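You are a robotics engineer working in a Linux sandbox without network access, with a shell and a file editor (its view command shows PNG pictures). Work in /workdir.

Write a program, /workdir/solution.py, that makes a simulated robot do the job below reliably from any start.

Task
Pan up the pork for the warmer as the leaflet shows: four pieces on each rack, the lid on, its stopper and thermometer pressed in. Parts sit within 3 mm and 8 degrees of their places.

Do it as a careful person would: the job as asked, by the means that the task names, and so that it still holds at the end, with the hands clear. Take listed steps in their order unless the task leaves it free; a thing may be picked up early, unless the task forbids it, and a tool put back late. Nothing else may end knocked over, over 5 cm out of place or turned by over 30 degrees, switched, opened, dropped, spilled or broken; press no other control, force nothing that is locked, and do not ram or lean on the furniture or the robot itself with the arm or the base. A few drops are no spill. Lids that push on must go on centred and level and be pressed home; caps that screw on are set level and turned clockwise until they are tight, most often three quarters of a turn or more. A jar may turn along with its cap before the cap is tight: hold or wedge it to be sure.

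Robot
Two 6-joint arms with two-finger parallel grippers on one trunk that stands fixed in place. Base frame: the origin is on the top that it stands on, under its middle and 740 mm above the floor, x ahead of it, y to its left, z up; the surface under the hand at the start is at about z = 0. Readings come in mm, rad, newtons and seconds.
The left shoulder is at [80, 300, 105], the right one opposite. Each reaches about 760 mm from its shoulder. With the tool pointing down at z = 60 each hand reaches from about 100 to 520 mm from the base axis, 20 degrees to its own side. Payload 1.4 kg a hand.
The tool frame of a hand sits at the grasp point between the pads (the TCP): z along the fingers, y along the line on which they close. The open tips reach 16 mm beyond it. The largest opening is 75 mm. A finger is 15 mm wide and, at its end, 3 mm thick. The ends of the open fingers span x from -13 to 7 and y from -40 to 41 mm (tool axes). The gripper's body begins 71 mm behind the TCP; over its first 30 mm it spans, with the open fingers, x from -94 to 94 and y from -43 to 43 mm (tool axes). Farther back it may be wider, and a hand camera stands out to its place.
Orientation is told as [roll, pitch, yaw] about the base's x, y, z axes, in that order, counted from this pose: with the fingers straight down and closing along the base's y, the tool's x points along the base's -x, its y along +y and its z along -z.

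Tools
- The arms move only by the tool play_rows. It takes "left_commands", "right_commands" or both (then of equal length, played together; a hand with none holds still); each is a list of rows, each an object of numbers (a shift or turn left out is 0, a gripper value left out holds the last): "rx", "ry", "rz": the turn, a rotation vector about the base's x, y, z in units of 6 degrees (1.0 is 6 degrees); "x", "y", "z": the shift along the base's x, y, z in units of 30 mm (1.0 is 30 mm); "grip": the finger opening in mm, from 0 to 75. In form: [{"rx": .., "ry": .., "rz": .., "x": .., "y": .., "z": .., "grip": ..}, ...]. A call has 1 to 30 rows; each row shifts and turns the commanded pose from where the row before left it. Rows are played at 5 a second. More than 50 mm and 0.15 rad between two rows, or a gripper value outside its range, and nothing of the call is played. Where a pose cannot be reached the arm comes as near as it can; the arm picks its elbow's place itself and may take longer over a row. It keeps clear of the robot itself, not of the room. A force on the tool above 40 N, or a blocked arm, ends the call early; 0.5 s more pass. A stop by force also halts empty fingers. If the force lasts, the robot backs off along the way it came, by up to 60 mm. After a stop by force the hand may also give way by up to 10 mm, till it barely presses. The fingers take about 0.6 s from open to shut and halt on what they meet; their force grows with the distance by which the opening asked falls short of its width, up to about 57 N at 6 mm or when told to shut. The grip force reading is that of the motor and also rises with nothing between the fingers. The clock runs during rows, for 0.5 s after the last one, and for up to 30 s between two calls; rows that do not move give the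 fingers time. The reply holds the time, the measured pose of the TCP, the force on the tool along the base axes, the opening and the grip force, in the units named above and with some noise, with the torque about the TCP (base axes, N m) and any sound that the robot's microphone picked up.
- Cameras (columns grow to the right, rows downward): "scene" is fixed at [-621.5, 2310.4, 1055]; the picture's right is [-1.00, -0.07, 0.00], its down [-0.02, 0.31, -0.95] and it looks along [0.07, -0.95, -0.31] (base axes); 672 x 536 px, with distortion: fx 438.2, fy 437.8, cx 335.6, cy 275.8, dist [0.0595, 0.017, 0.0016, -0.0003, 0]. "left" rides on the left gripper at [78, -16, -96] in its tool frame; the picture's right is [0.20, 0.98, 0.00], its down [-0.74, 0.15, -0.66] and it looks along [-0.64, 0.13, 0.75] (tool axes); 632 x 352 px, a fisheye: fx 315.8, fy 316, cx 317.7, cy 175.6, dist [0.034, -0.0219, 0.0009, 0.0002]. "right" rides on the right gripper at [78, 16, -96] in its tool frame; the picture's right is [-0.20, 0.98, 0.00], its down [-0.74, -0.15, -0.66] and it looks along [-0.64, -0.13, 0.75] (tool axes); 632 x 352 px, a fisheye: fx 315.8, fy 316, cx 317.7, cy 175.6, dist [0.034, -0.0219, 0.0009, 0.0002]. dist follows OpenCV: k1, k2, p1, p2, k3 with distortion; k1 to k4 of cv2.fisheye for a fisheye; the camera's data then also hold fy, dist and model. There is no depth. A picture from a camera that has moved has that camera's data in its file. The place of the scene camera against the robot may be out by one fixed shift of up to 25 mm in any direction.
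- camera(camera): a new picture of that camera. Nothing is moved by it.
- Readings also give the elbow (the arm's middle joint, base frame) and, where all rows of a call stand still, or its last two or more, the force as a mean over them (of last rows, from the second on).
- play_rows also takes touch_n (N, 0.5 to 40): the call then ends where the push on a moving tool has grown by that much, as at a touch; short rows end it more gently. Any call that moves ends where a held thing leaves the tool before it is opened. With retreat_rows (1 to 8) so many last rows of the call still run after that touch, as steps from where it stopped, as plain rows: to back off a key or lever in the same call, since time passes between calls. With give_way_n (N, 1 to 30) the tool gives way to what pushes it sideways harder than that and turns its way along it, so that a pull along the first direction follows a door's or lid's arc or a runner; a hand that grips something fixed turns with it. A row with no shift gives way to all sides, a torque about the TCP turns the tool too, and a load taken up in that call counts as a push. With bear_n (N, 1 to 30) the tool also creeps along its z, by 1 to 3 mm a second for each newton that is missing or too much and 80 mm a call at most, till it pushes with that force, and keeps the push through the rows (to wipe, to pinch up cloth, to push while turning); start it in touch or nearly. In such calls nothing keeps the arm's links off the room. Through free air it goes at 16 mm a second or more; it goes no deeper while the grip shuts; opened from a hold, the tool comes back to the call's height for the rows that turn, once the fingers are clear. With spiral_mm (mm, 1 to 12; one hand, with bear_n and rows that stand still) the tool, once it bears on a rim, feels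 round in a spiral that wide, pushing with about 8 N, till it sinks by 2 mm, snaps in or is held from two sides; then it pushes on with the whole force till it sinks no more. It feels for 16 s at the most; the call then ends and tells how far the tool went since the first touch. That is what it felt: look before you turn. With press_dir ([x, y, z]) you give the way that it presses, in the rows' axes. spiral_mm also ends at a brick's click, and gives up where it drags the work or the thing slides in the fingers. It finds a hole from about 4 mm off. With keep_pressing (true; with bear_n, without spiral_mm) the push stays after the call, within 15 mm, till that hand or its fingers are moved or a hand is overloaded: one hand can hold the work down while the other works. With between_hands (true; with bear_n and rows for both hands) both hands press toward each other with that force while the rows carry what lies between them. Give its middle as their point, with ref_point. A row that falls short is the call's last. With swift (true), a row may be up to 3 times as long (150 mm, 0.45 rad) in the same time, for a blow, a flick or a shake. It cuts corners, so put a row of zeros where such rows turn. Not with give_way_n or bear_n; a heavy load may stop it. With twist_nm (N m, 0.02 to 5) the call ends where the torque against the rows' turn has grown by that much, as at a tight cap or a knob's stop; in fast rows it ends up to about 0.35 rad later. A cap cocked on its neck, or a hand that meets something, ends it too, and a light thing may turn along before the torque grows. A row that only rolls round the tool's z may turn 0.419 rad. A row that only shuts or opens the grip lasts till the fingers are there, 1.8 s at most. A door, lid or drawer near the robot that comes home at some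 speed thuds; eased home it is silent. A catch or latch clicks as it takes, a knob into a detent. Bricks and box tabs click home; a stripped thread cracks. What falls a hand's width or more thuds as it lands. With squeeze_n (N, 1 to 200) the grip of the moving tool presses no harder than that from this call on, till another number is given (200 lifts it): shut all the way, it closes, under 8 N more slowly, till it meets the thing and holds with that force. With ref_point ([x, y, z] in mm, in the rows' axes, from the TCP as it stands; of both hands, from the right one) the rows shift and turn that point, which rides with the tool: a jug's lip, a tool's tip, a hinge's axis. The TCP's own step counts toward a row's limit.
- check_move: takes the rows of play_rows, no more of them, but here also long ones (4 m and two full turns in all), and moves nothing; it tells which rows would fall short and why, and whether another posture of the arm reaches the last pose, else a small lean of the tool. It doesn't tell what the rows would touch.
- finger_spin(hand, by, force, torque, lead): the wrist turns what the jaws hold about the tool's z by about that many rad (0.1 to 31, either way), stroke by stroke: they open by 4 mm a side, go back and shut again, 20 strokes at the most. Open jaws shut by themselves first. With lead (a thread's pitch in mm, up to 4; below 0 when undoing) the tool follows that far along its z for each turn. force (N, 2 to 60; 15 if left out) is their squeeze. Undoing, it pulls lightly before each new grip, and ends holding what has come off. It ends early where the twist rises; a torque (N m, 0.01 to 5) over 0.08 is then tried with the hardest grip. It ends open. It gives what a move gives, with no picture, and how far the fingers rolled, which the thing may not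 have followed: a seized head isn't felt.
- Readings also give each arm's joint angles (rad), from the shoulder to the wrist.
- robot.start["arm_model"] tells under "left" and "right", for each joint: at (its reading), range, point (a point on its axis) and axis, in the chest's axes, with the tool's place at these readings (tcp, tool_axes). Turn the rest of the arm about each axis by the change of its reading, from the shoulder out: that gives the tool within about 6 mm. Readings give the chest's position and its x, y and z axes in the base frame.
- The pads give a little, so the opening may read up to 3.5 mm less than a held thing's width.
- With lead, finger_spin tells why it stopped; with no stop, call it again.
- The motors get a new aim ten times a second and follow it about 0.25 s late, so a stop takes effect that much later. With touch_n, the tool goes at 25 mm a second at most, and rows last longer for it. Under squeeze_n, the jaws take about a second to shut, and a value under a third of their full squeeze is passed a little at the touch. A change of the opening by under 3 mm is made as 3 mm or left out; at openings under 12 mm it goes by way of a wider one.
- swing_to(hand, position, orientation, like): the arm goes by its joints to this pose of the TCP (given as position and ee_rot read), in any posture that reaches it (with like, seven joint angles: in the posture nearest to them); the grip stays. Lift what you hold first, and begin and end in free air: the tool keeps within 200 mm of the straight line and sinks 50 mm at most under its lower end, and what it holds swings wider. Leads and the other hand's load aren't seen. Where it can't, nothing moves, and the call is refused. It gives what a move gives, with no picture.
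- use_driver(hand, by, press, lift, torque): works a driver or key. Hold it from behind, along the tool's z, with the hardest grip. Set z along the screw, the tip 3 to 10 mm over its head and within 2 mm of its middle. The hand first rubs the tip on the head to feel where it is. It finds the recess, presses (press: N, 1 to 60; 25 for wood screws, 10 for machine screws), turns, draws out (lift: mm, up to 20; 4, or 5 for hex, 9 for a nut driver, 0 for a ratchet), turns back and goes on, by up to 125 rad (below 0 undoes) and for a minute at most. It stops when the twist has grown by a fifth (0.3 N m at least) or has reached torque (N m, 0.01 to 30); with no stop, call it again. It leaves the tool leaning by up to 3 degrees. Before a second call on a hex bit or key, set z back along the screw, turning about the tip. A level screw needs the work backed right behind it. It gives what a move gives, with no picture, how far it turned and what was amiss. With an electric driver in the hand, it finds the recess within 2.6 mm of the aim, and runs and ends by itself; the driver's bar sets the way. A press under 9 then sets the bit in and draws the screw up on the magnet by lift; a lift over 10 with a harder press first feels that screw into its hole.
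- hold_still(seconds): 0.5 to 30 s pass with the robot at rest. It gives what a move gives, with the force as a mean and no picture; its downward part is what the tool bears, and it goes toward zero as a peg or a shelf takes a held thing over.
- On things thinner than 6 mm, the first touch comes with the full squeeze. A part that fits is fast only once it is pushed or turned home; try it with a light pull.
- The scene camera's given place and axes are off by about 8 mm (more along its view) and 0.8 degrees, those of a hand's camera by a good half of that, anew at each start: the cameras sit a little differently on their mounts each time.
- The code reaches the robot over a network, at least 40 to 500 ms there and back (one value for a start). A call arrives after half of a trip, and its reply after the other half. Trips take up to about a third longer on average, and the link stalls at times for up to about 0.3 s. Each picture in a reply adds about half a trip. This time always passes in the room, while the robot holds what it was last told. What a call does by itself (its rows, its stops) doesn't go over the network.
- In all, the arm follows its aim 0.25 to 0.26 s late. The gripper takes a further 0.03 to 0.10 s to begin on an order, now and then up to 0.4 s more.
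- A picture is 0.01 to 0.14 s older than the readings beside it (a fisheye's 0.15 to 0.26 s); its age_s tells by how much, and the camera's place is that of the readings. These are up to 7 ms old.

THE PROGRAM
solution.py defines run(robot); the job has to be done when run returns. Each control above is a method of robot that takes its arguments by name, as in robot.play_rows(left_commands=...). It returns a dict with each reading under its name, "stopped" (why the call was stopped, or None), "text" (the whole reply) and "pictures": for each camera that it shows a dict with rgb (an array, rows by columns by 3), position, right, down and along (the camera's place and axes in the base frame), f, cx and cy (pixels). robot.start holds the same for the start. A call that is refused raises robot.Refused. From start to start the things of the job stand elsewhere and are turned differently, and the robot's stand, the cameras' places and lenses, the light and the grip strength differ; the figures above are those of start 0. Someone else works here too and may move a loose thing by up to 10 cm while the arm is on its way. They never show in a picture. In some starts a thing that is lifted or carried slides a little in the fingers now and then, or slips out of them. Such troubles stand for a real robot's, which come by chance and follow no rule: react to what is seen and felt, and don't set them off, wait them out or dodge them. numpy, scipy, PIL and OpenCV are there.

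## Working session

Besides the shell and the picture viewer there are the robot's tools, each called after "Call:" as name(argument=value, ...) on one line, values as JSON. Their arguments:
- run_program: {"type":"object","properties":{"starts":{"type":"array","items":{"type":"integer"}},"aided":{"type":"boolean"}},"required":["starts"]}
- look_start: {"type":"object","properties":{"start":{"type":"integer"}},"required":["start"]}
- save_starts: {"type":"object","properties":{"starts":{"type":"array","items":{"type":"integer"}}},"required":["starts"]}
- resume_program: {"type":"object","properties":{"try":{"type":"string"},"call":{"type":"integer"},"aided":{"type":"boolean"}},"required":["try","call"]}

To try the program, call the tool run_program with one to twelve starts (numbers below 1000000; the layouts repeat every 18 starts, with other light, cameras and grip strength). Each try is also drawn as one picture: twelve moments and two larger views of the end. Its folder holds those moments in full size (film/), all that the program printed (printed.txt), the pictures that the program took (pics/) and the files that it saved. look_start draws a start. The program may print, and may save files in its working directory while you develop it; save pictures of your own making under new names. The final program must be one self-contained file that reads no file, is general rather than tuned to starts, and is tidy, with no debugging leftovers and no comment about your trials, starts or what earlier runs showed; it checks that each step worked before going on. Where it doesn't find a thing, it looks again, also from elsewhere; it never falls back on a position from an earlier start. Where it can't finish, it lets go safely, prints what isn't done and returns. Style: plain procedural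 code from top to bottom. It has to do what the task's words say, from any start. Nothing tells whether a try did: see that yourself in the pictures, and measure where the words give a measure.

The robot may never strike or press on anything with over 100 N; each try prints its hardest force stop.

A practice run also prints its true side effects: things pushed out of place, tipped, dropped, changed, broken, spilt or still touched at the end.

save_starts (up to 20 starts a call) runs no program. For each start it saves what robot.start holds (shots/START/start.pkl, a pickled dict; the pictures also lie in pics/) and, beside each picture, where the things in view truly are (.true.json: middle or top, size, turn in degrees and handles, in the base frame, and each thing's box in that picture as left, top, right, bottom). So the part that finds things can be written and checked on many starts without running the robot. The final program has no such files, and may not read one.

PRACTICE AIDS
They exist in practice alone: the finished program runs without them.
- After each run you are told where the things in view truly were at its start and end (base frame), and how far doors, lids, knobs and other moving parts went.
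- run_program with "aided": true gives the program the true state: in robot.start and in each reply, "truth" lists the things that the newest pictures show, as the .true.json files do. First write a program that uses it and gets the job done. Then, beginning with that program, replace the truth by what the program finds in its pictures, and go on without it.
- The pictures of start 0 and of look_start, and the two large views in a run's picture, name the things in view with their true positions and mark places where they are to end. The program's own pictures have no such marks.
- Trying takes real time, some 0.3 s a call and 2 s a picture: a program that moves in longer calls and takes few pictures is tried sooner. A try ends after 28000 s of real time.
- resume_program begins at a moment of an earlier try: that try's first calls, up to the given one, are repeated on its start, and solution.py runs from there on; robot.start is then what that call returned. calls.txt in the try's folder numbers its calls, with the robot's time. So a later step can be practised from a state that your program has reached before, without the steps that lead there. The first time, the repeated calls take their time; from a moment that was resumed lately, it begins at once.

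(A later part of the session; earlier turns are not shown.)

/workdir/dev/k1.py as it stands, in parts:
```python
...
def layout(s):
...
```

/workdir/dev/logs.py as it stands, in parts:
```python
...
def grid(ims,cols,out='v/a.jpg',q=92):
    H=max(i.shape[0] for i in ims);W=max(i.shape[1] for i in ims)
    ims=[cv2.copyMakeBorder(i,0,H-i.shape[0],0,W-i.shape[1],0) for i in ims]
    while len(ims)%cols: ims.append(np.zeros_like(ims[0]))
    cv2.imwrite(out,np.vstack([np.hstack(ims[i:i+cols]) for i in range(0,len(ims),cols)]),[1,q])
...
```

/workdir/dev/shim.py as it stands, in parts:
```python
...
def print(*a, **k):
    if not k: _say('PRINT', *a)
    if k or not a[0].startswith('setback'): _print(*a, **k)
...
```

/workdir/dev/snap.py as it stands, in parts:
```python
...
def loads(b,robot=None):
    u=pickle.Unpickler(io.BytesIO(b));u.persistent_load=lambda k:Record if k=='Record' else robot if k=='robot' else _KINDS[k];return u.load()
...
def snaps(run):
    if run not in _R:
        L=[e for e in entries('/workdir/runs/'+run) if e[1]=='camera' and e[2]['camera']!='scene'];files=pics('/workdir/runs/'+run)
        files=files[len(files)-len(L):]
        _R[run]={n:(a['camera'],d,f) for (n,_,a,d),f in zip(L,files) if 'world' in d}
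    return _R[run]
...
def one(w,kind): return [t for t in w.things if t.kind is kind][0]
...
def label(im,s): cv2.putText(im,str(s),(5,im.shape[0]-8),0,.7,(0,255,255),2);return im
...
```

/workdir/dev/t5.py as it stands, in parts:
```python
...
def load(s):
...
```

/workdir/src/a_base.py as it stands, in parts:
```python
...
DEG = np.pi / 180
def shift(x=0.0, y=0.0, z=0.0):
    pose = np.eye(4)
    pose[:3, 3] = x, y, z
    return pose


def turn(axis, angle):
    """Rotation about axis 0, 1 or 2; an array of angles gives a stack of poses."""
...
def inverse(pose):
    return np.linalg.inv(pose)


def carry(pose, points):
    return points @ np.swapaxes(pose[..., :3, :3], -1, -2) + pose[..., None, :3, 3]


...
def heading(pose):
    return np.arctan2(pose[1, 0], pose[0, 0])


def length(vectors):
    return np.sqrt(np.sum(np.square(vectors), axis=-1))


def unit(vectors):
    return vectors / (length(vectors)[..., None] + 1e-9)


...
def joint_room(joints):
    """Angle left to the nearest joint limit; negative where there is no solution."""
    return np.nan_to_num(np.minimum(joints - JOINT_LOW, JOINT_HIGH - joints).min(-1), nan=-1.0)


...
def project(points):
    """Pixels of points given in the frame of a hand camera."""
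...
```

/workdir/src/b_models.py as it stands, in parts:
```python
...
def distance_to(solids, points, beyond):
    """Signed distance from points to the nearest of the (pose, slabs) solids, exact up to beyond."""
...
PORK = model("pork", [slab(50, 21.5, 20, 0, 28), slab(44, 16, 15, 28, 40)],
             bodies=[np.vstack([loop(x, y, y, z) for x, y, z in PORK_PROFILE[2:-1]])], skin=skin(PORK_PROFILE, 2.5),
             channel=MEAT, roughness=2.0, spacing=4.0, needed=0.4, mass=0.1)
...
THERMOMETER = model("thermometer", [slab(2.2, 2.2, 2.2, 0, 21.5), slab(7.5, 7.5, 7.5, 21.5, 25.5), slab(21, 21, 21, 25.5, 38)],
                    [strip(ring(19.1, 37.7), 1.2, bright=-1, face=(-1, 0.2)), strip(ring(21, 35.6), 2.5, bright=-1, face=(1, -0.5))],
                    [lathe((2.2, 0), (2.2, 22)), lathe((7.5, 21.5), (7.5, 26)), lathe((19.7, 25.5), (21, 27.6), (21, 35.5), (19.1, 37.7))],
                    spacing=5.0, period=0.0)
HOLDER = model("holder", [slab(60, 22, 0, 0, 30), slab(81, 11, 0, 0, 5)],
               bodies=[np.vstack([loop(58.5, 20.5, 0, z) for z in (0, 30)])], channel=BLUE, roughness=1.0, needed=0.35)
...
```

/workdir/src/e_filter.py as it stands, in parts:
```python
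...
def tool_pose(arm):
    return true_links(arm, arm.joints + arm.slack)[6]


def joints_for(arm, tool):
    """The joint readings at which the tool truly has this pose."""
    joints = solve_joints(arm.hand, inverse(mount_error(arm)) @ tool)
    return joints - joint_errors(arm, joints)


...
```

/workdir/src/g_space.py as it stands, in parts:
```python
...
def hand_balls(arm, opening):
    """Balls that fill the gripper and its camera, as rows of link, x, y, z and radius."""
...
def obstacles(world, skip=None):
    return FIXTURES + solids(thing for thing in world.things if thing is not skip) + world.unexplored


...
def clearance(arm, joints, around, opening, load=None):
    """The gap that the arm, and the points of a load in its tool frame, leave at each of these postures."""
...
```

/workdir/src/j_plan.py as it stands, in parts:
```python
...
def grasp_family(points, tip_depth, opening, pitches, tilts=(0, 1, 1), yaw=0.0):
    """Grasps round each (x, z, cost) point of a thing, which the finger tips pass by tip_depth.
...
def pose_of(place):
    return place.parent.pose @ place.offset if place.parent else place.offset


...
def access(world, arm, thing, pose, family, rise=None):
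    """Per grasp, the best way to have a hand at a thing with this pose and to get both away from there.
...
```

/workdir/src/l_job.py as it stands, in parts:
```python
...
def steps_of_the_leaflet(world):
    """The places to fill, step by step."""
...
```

View /workdir/v/a.jpg

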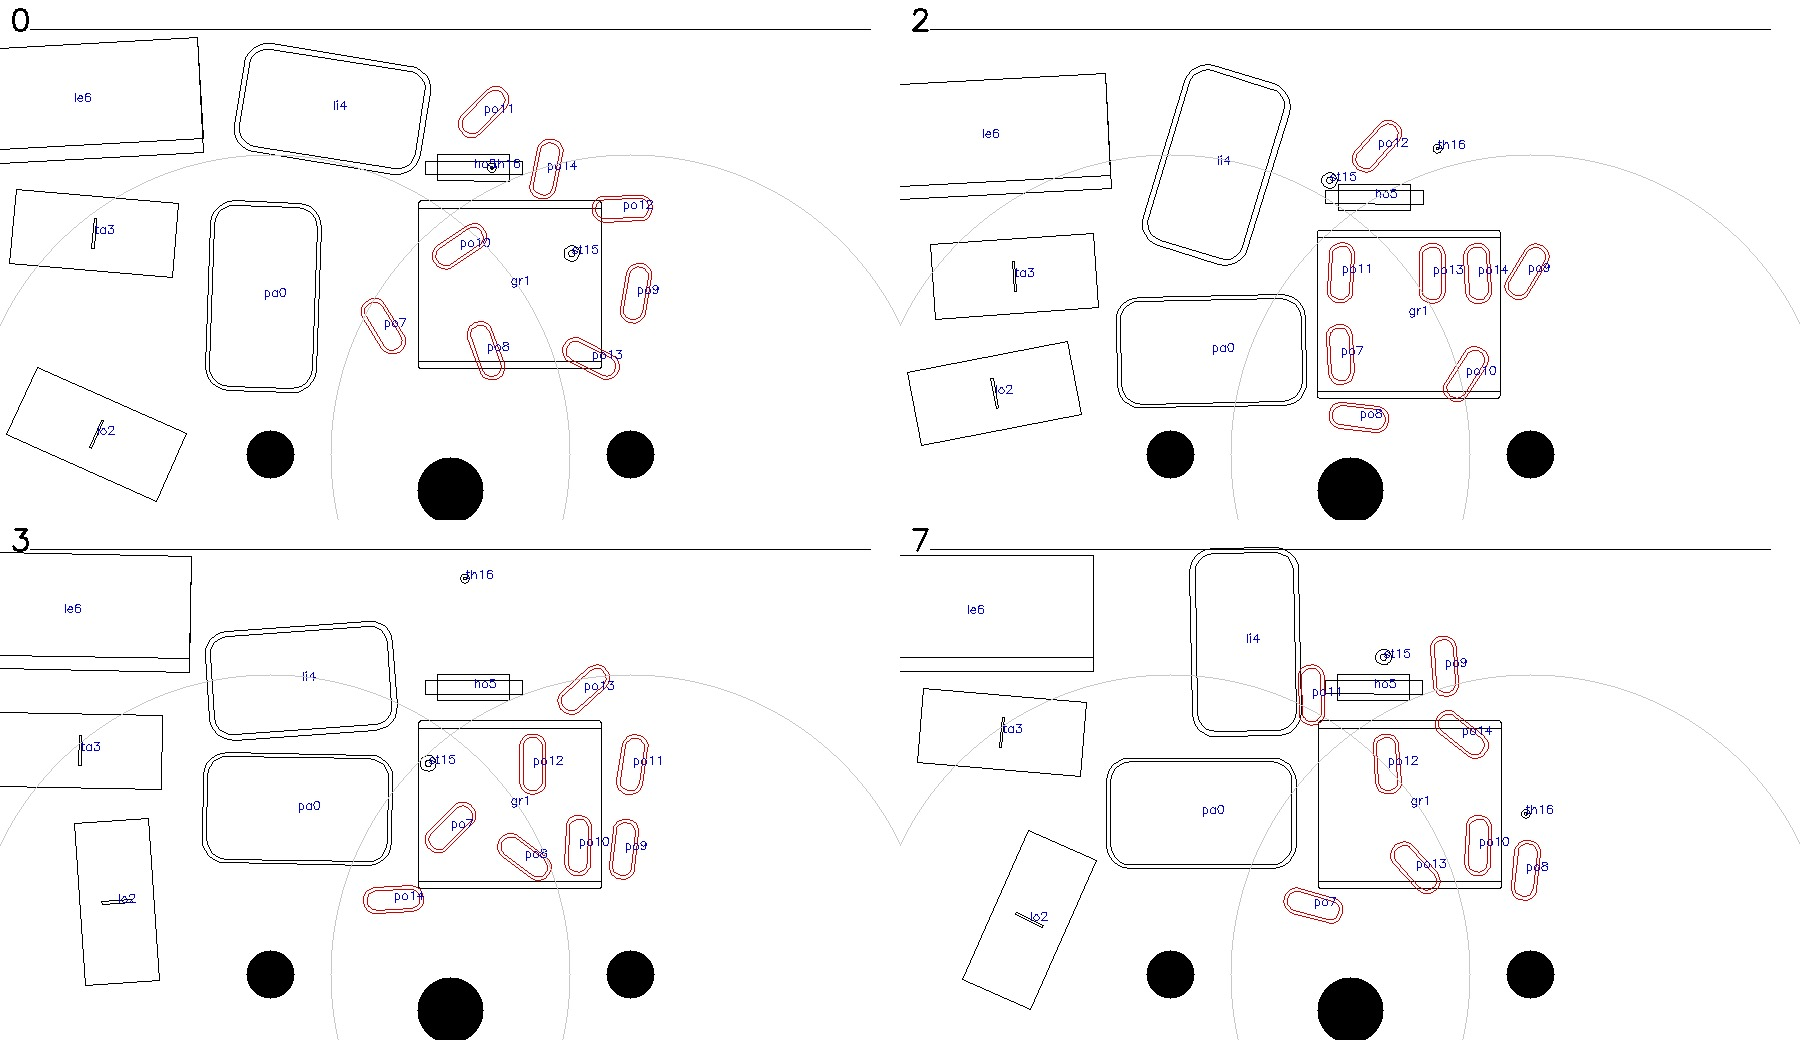

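```bash
cd /workdir; cat > dev/k8.py <<'EOF'
from k1 import *
def test(w,t,pose,pts,pitches,tilts,opening,rise=None,depth=10.5,top=6):
    fam=grasp_family(pts,depth,opening,pitches,tilts)
    keys=list(product(pts,*(np.arange(-m,m+1,s) for m,s,_ in (pitches,tilts))))
    for a in w.arms.values():
        r=access(w,a,t,pose,fam,rise);c=r.costs+fam.costs
        print(' ',a.hand,np.isfinite(c).sum(),[(keys[i][0][:2],int(keys[i][1]),int(keys[i][2]),round(r.costs[i],1)) for i in np.argsort(c)[:top] if np.isfinite(c[i])])
if __name__=='__main__':
    pts=[(x,z,0) for x in(-30,-15,0,15,30) for z in(20,26,31)]
    w=layout(0);print('0');test(w,w.things[11],w.things[11].pose,pts,(60,10,40),(50,10,12),50)
    w=layout(7);print('7',w.things[11].pose[:3,3]);test(w,w.things[11],w.things[11].pose,pts,(60,10,40),(50,10,12),50)
    w=layout(2);st=steps_of_the_leaflet(w);w.things[2].pose=pose_of(st[0][0])
    for p in st[1]:
        print('2',pose_of(p)[:3,3]);test(w,w.things[7],pose_of(p),[(0,20,0)],(60,10,40),(30,5,12),56,65,top=4)
EOF
OMP_NUM_THREADS=1 python3 dev/k8.py; grep -h -A12 "true" runs/006_start7/printed.txt | head -5; python3 - <<'EOF'
import json
for s in (0,7):
    for t in json.load(open(f'/workdir/shots/{s}/pics/000_scene.true.json'))['things']:
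        if t['name'] in('pork piece','pan thermometer','vent stopper','domed pan lid'): print(s,t['name'],t['centre'],t['yaw'],t['tilt'],t['foot_top_z'])
EOF
```

```text
0
  left 13 [((-15, 26), -50, 0, np.float64(0.3)), ((-15, 31), -50, 0, np.float64(0.3)), ((-30, 31), -50, 0, np.float64(0.7)), ((-15, 31), -50, 10, np.float64(0.3)), ((-30, 26), -40, 10, np.float64(0.9)), ((-15, 20), -50, 0, np.float64(1.2))]
  right 0 []
7 [525.  64.   2.]
  left 0 []
  right 0 []
2 [229.17 335.68  13.1 ]
  left 0 []
  right 0 []
2 [230.3  270.99  13.1 ]
  left 6 [((0, 20), 10, 0, np.float64(1.4)), ((0, 20), 10, -5, np.float64(2.0)), ((0, 20), 20, 0, np.float64(2.4)), ((0, 20), 20, -5, np.float64(2.4))]
  right 0 []
2 [231.7  191.01  13.1 ]
  left 31 [((0, 20), 0, 0, np.float64(0.6)), ((0, 20), -10, 0, np.float64(0.6)), ((0, 20), -20, 0, np.float64(0.6)), ((0, 20), 0, 5, np.float64(0.7))]
  right 2 [((0, 20), 0, -15, np.float64(2.1)), ((0, 20), -10, -15, np.float64(2.4))]
2 [232.83 126.32  13.1 ]
  left 12 [((0, 20), 0, 0, np.float64(1.1)), ((0, 20), -10, 0, np.float64(1.0)), ((0, 20), -20, 0, np.float64(1.0)), ((0, 20), -30, 0, np.float64(1.1))]
  right 5 [((0, 20), -30, 0, np.float64(1.1)), ((0, 20), -20, 0, np.float64(1.7)), ((0, 20), 10, 0, np.float64(2.0)), ((0, 20), -40, 0, np.float64(1.3))]
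0 pork piece [273.0, 111.0, 20.0] 32.0 0 [0.0, 40.0]
0 pork piece [232.0, -60.0, 38.0] 20.0 0 [18.0, 58.0]
0 pork piece [328.0, -310.0, 20.0] 170.0 0 [0.0, 40.0]
0 pork piece [406.0, -16.0, 38.0] 124.0 0 [18.0, 58.0]
0 pork piece [630.0, -56.0, 20.0] 136.0 0 [0.0, 40.0]
0 pork piece [469.0, -287.0, 29.0] -88.0 14 [-2.0, 61.0]
0 pork piece [219.0, -235.0, 38.0] -117.0 0 [18.0, 58.0]
0 pork piece [535.0, -161.0, 20.0] -12.0 0 [0.0, 40.0]
0 domed pan lid [635.0, 196.0, 57.0] 81.0 0 [0.0, 113.0]
0 vent stopper [394.0, -203.0, 33.0] 7.0 0 [18.0, 47.0]
0 pan thermometer [537.0, -70.0, 23.0] -90.0 0 [4.0, 43.0]
7 pork piece [174.0, 61.0, 20.0] -106.0 0 [0.0, 40.0]
7 pork piece [233.0, -293.0, 20.0] 174.0 0 [0.0, 40.0]
7 pork piece [573.0, -158.0, 20.0] -176.0 0 [0.0, 40.0]
7 pork piece [274.0, -214.0, 38.0] -2.0 0 [18.0, 58.0]
7 pork piece [525.0, 64.0, 22.0] 1.0 88 [-1.0, 45.0]
7 pork piece [410.0, -62.0, 38.0] 4.0 0 [18.0, 58.0]
7 pork piece [237.0, -109.0, 38.0] -138.0 0 [18.0, 58.0]
7 pork piece [459.0, -186.0, 38.0] 51.0 0 [18.0, 58.0]
7 domed pan lid [613.0, 174.0, 57.0] 1.0 0 [0.0, 113.0]
7 vent stopper [588.0, -56.0, 15.0] -167.0 0 [0.0, 29.0]
7 pan thermometer [327.0, -293.0, 19.0] -173.0 0 [0.0, 39.0]
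```

```bash
cd /workdir; cat > dev/k9.py <<'EOF'
from k8 import *
np.set_printoptions(legacy='1.25')
pts=[(x,z,0) for x in(-30,-15,0,15,30) for z in(20,26,31)]
w=layout(7)
for i in range(7,15):
    if i!=11: w.things[i].pose=None
print(w.things[5].pose[:3,3],heading(w.things[5].pose)/DEG)
for op in(50,46):
  test(w,w.things[11],w.things[11].pose,pts,(60,10,40),(50,10,12),op)
w=layout(2);st=steps_of_the_leaflet(w);w.things[2].pose=pose_of(st[0][0])
p=st[1][0]
for op in(56,50):
  for rise in(65,55):
    print('2',op,rise);test(w,w.things[7],pose_of(p),[(0,20,0),(0,26,0),(15,26,0),(-15,26,0)],(60,10,40),(30,5,12),op,rise,top=5)
EOF
OMP_NUM_THREADS=1 python3 dev/k9.py
```

```text
[537.64 -39.62   0.05] 89.97149603146909
  left 0 []
  right 0 []
  left 0 []
  right 0 []
2 56 65
  left 7 [((15, 26), 10, 5, 1.0), ((15, 26), 10, 0, 1.4), ((0, 26), 10, 0, 2.0), ((15, 26), 10, 10, 1.3), ((15, 26), 10, 15, 1.5)]
  right 0 []
2 56 55
  left 7 [((15, 26), 10, 5, 0.8), ((15, 26), 10, 0, 1.3), ((0, 26), 10, 0, 1.9), ((15, 26), 10, 10, 1.1), ((15, 26), 10, 15, 1.3)]
  right 0 []
2 50 65
  left 11 [((15, 26), 10, 0, 1.1), ((15, 26), 10, 5, 0.8), ((15, 26), 10, 10, 1.0), ((0, 26), 10, 0, 2.0), ((15, 26), 10, -5, 1.8)]
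  right 0 []
2 50 55
  left 11 [((15, 26), 10, 0, 0.9), ((15, 26), 10, 5, 0.7), ((15, 26), 10, 10, 0.8), ((0, 26), 10, 0, 1.9), ((15, 26), 10, -5, 1.6)]
  right 0 []
```

```bash
cd /workdir; cat > dev/k9.py <<'EOF'
from k8 import *
np.set_printoptions(legacy='1.25')
pts=[(x,z,0) for x in(-30,-15,0,15,30) for z in(20,26,31)]
w=layout(7)
for i in range(7,15):
    if i!=11: w.things[i].pose=None
t=w.things[11];print(t.pose[:3,3],w.things[4].pose[:3,3])
pitches,tilts=(60,10,40),(50,5,12)
keys=list(product(pts,*(np.arange(-m,m+1,s) for m,s,_ in (pitches,tilts))))
for op in (50,46):
  fam=grasp_family(pts,10.5,op,pitches,tilts)
  for a in w.arms.values():
    T=t.pose@fam.poses;q=joints_for(a,T);ok=np.flatnonzero(joint_room(q)>.05)
    balls=hand_balls(a,op);own=(distance_to([(shift(),PORK.slabs)],carry(fam.poses[ok],balls[:,1:4]),20)-balls[:,4]).min(1)
    g=clearance(a,q[ok],obstacles(w,t),op);m=np.minimum(g,own)
    print(op,a.hand,len(ok),[(keys[ok[i]][0][:2],keys[ok[i]][1:],round(g[i],1),round(own[i],1)) for i in np.argsort(-m)[:5]])
EOF
OMP_NUM_THREADS=1 python3 dev/k9.py; ls runs/006_start7/pics | head -30 | tr '\n' ' '
```

```text
[525.  64.   2.] [613. 174.   0.]
50 left 1563 [((-30, 26), (-20, 10), -2.4, 1.7), ((-30, 31), (-20, 10), -2.4, 1.7), ((-30, 26), (-30, 10), -2.4, 1.6), ((-30, 31), (-30, 10), -2.4, 1.6), ((-30, 20), (-20, 15), -2.5, 0.4)]
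50 right 1036 [((-30, 20), (-10, 30), -1.9, -2.1), ((-30, 20), (-10, 25), -2.3, -2.3), ((-30, 31), (-10, 25), -2.3, -2.4), ((-30, 26), (-10, 25), -2.3, -2.4), ((-30, 26), (-20, 10), -2.4, 1.7)]
46 left 1563 [((-30, 31), (-20, 10), -0.4, -0.3), ((-30, 26), (-30, 10), -0.5, -0.4), ((-30, 31), (-30, 10), -0.5, -0.4), ((-30, 20), (-40, 10), -0.6, -0.4), ((-30, 26), (-40, 10), -0.6, -0.4)]
46 right 1036 [((-30, 31), (-30, 10), -0.5, -0.4), ((-30, 26), (-30, 10), -0.5, -0.4), ((-30, 26), (-20, 10), -0.7, -0.3), ((-30, 20), (-30, 10), -0.7, -0.4), ((-30, 31), (-20, 15), -0.6, -1.5)]
000_left.json 000_left.png 000_right.json 000_right.png 000_scene.json 000_scene.png 005_right.json 005_right.png 008_right.json 008_right.png 012_right.json 012_right.png 015_right.json 015_right.png 019_right.json 019_right.png 022_right.json 022_right.png 026_right.json 026_right.png 030_right.json 030_right.png 033_right.json 033_right.png 037_right.json 037_right.png 043_left.json 043_left.png 046_left.json 046_left.png 
```

```bash
cd /workdir; cat > dev/k10.py <<'EOF'
from k8 import *
np.set_printoptions(legacy='1.25',precision=1,suppress=True,linewidth=200)
for s in sys.argv[2:]:
  w=layout(s);st=steps_of_the_leaflet(w);lid=w.things[4]
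  for i in [2,3,*range(7,15)]: w.things[i].pose=None
  t=w.things[int(sys.argv[1])];p=st[5+(t.kind is THERMOMETER)][0];fam=t.kind.families[0]
  print(s,t.kind.name,t.pose[:3,3])
  for flip in(0,np.pi):
    lid.pose=pose_of(st[4][0])@turn(2,flip)
    if t.kind is THERMOMETER: w.things[15].pose=pose_of(st[5][0])
    for a in w.arms.values():
        A=access(w,a,t,t.pose,fam);B=access(w,a,t,pose_of(p),fam,p.rise)
        f=lambda c:' '.join('  -' if np.isinf(x) else '%3.0f'%x for x in c)
        if flip==0: print('   take',a.hand[0],f(A.costs))
        print('   give',a.hand[0],f(B.costs),pose_of(p)[:2,3])
EOF
OMP_NUM_THREADS=1 python3 dev/k10.py 16 0 16 3
```

```text
0 thermometer [537. -70.   4.]
   take l   -   -   -   -   -   -   -   -   -   -   -   -   -   -   -   -   -   -   -   -   -   -   -   -   -   -   -   -   -
   give l   -   -   -   -   9   9   9   9   9   -   -   -   -   -   -   -   -   -   -   -   -   -   -   -   -   -   -   -   - [248.5 313.6]
   take r   -   -   -   -   -   -   -   -   2   -   -   -   -   -   -   -   -   -   -   -   2   -   -   -   -   -   -   -   -
   give r   3   5   -   -   -   -   -   -   -   -   -   -   -   -   -   -   -   -   -   -   -   -   -   -   -   -   -   -   - [248.5 313.6]
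   give l   -   -   2   2   1   1   1   1   1   1   1   -   -   -   -   -   -   -   -   -   -   -   -   -   -   -   -   -   - [395.5 308.4]
   give r   -   -   -   -   -   -   -   -   -   -   -   -   -   -   -   -   -   -   -   -   -   -   -   -   -   -   -   -   - [395.5 308.4]
16 thermometer [618.  14.   0.]
   take l   1   0   0   0   0   -   -   -   -   -   -   -   -   -   -   -   -   -   -   -   -   -   -   -   -   -   -   -   -
   give l   3   2   2   2   1   1   1   1   1   1   2   -   -   -   -   -   -   -   -   -   -   -   -   3   3   3   3   4   - [288.3 178.5]
   take r   1   0   0   0   2   -   -   -   -   -   -   -   -   -   -   -   -   -   -   -   -   -   -   -   -   -   -   -   -
   give r   2   2   2   1   1   1   3   -   -   -   -   -   -   -   -   -   -   -   -   -   -   -   -   -   -   3   3   5   - [288.3 178.5]
   give l   -  10  10  10  10  10   2   2   -   -   -   -   -   -   -   -   -   -   -   -   -   -   -   -   -   -   -   -   - [285.7 325.5]
   give r   -   -   -   -   -   -   -   -   -   -   -   -   -   -   -   -   -   -   -   -   -   -   -   -   -   -   -   -   - [285.7 325.5]
3 thermometer [719. -25.   0.]
   take l   -   -   -   -   -   -   -   -   -   -   -   -   -   -   -   -   -   -   -   -   -   -   -   -   -   -   -   -   -
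   give l   2   2   2   1   1   1   1   1   1   1   2   -   -   -   -   -   -   -   -   -   2   2   2   2   2   2   2   3   - [333.7 180.5]
   take r   -   -   -   -   -   -   -   -   -   -   -   -   -   -   -   -   -   -   -   -   -   -   -   -   -   -   -   -   -
   give r   2   2   2   2   1   3   -   -   -   -   -   -   -   -   -   -   -   -   -   -   -   -   -   -   -   -   -   5   - [333.7 180.5]
   give l   2   2   1   1   1   1   1   1   2   2   3   -   -   -   -   -   -   -   -   -   3   2   2   2   2   2   2   3   - [336.3 327.5]
   give r   -   -   -   -   -   -   -   -   -   -   -   -   -   -   -   -   -   -   -   -   -   -   -   -   -   -   -   -   - [336.3 327.5]
```

```bash
cd /workdir; cat > dev/h2.py <<'EOF'
from snap import *
import glob
out=[]
for run in sorted(os.path.basename(p) for p in glob.glob('/workdir/runs/009_*')+glob.glob('/workdir/runs/010_*')):
    try: S=snaps(run)
    except Exception as e: continue
    for n in list(S)[::2]:
        w=loads(S[n][1]['world']);a=w.arms[S[n][0]];h=one(w,HOLDER)
        if h.pose is None: continue
        cam=tool_pose(a)@a.camera;p=carry(inverse(cam),h.pose[None,:3,3]+[0,0,30])[0];u=project(p)
        if 90<u[0]<540 and 50<u[1]<230 and p[2]>0: out.append((length(p)*(1+.5*(1-unit(cam[:3,3]-h.pose[:3,3])[2])),run,n,u,length(p)))
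out.sort(key=lambda o:o[0]);ims=[];used=[]
for _,run,n,u,d in out:
    if used.count(run)>0: continue
    used.append(run);im=cv2.imread(snaps(run)[n][2]);r=int(316*80/d)
    im=cv2.getRectSubPix(im,(2*r,2*r),tuple(u));ims.append(label(cv2.resize((255*(im/255)**.65).astype(np.uint8),(380,380),interpolation=cv2.INTER_CUBIC),f'{run[2:]}:{n}'))
    if len(ims)==8: break
grid(ims,4)
EOF
OMP_NUM_THREADS=1 python3 dev/h2.py; python3 - <<'EOF'
import json
for s in range(18):
    print(s,[(t['name'][:4],t['centre'],t['tilt']) for t in json.load(open(f'/workdir/shots/{s}/pics/000_scene.true.json'))['things'] if t['name'] in('pan thermometer','vent stopper')])
EOF
```

```text
0 [('vent', [394.0, -203.0, 33.0], 0), ('pan ', [537.0, -70.0, 23.0], 0)]
1 [('vent', [507.0, -172.0, 15.0], 0), ('pan ', [572.0, 112.0, 19.0], 0)]
2 [('vent', [516.0, 34.0, 15.0], 0), ('pan ', [569.0, -146.0, 19.0], 0)]
3 [('vent', [411.0, 36.0, 33.0], 0), ('pan ', [719.0, -25.0, 19.0], 0)]
4 [('vent', [612.0, 28.0, 15.0], 0), ('pan ', [660.0, -154.0, 19.0], 0)]
5 [('vent', [379.0, -218.0, 33.0], 0), ('pan ', [544.0, 45.0, 19.0], 0)]
6 [('vent', [605.0, -57.0, 15.0], 0), ('pan ', [613.0, 30.0, 19.0], 0)]
7 [('vent', [588.0, -56.0, 15.0], 0), ('pan ', [327.0, -293.0, 19.0], 0)]
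8 [('vent', [597.0, -90.0, 15.0], 0), ('pan ', [573.0, -183.0, 19.0], 0)]
9 [('vent', [418.0, 113.0, 15.0], 0), ('pan ', [555.0, -314.0, 19.0], 0)]
10 [('vent', [630.0, -116.0, 15.0], 0), ('pan ', [616.0, -177.0, 19.0], 0)]
11 [('vent', [359.0, -217.0, 15.0], 0), ('pan ', [605.0, -285.0, 19.0], 0)]
12 [('vent', [576.0, 15.0, 15.0], 0), ('pan ', [614.0, -78.0, 19.0], 0)]
13 [('vent', [395.0, -304.0, 33.0], 0), ('pan ', [654.0, -22.0, 19.0], 0)]
14 [('vent', [580.0, -30.0, 15.0], 0), ('pan ', [487.0, -18.0, 26.0], 0)]
15 [('vent', [322.0, -193.0, 33.0], 0), ('pan ', [537.0, -70.0, 23.0], 0)]
16 [('vent', [634.0, -79.0, 15.0], 0), ('pan ', [618.0, 14.0, 19.0], 0)]
17 [('pan ', [673.0, -174.0, 19.0], 0)]
```

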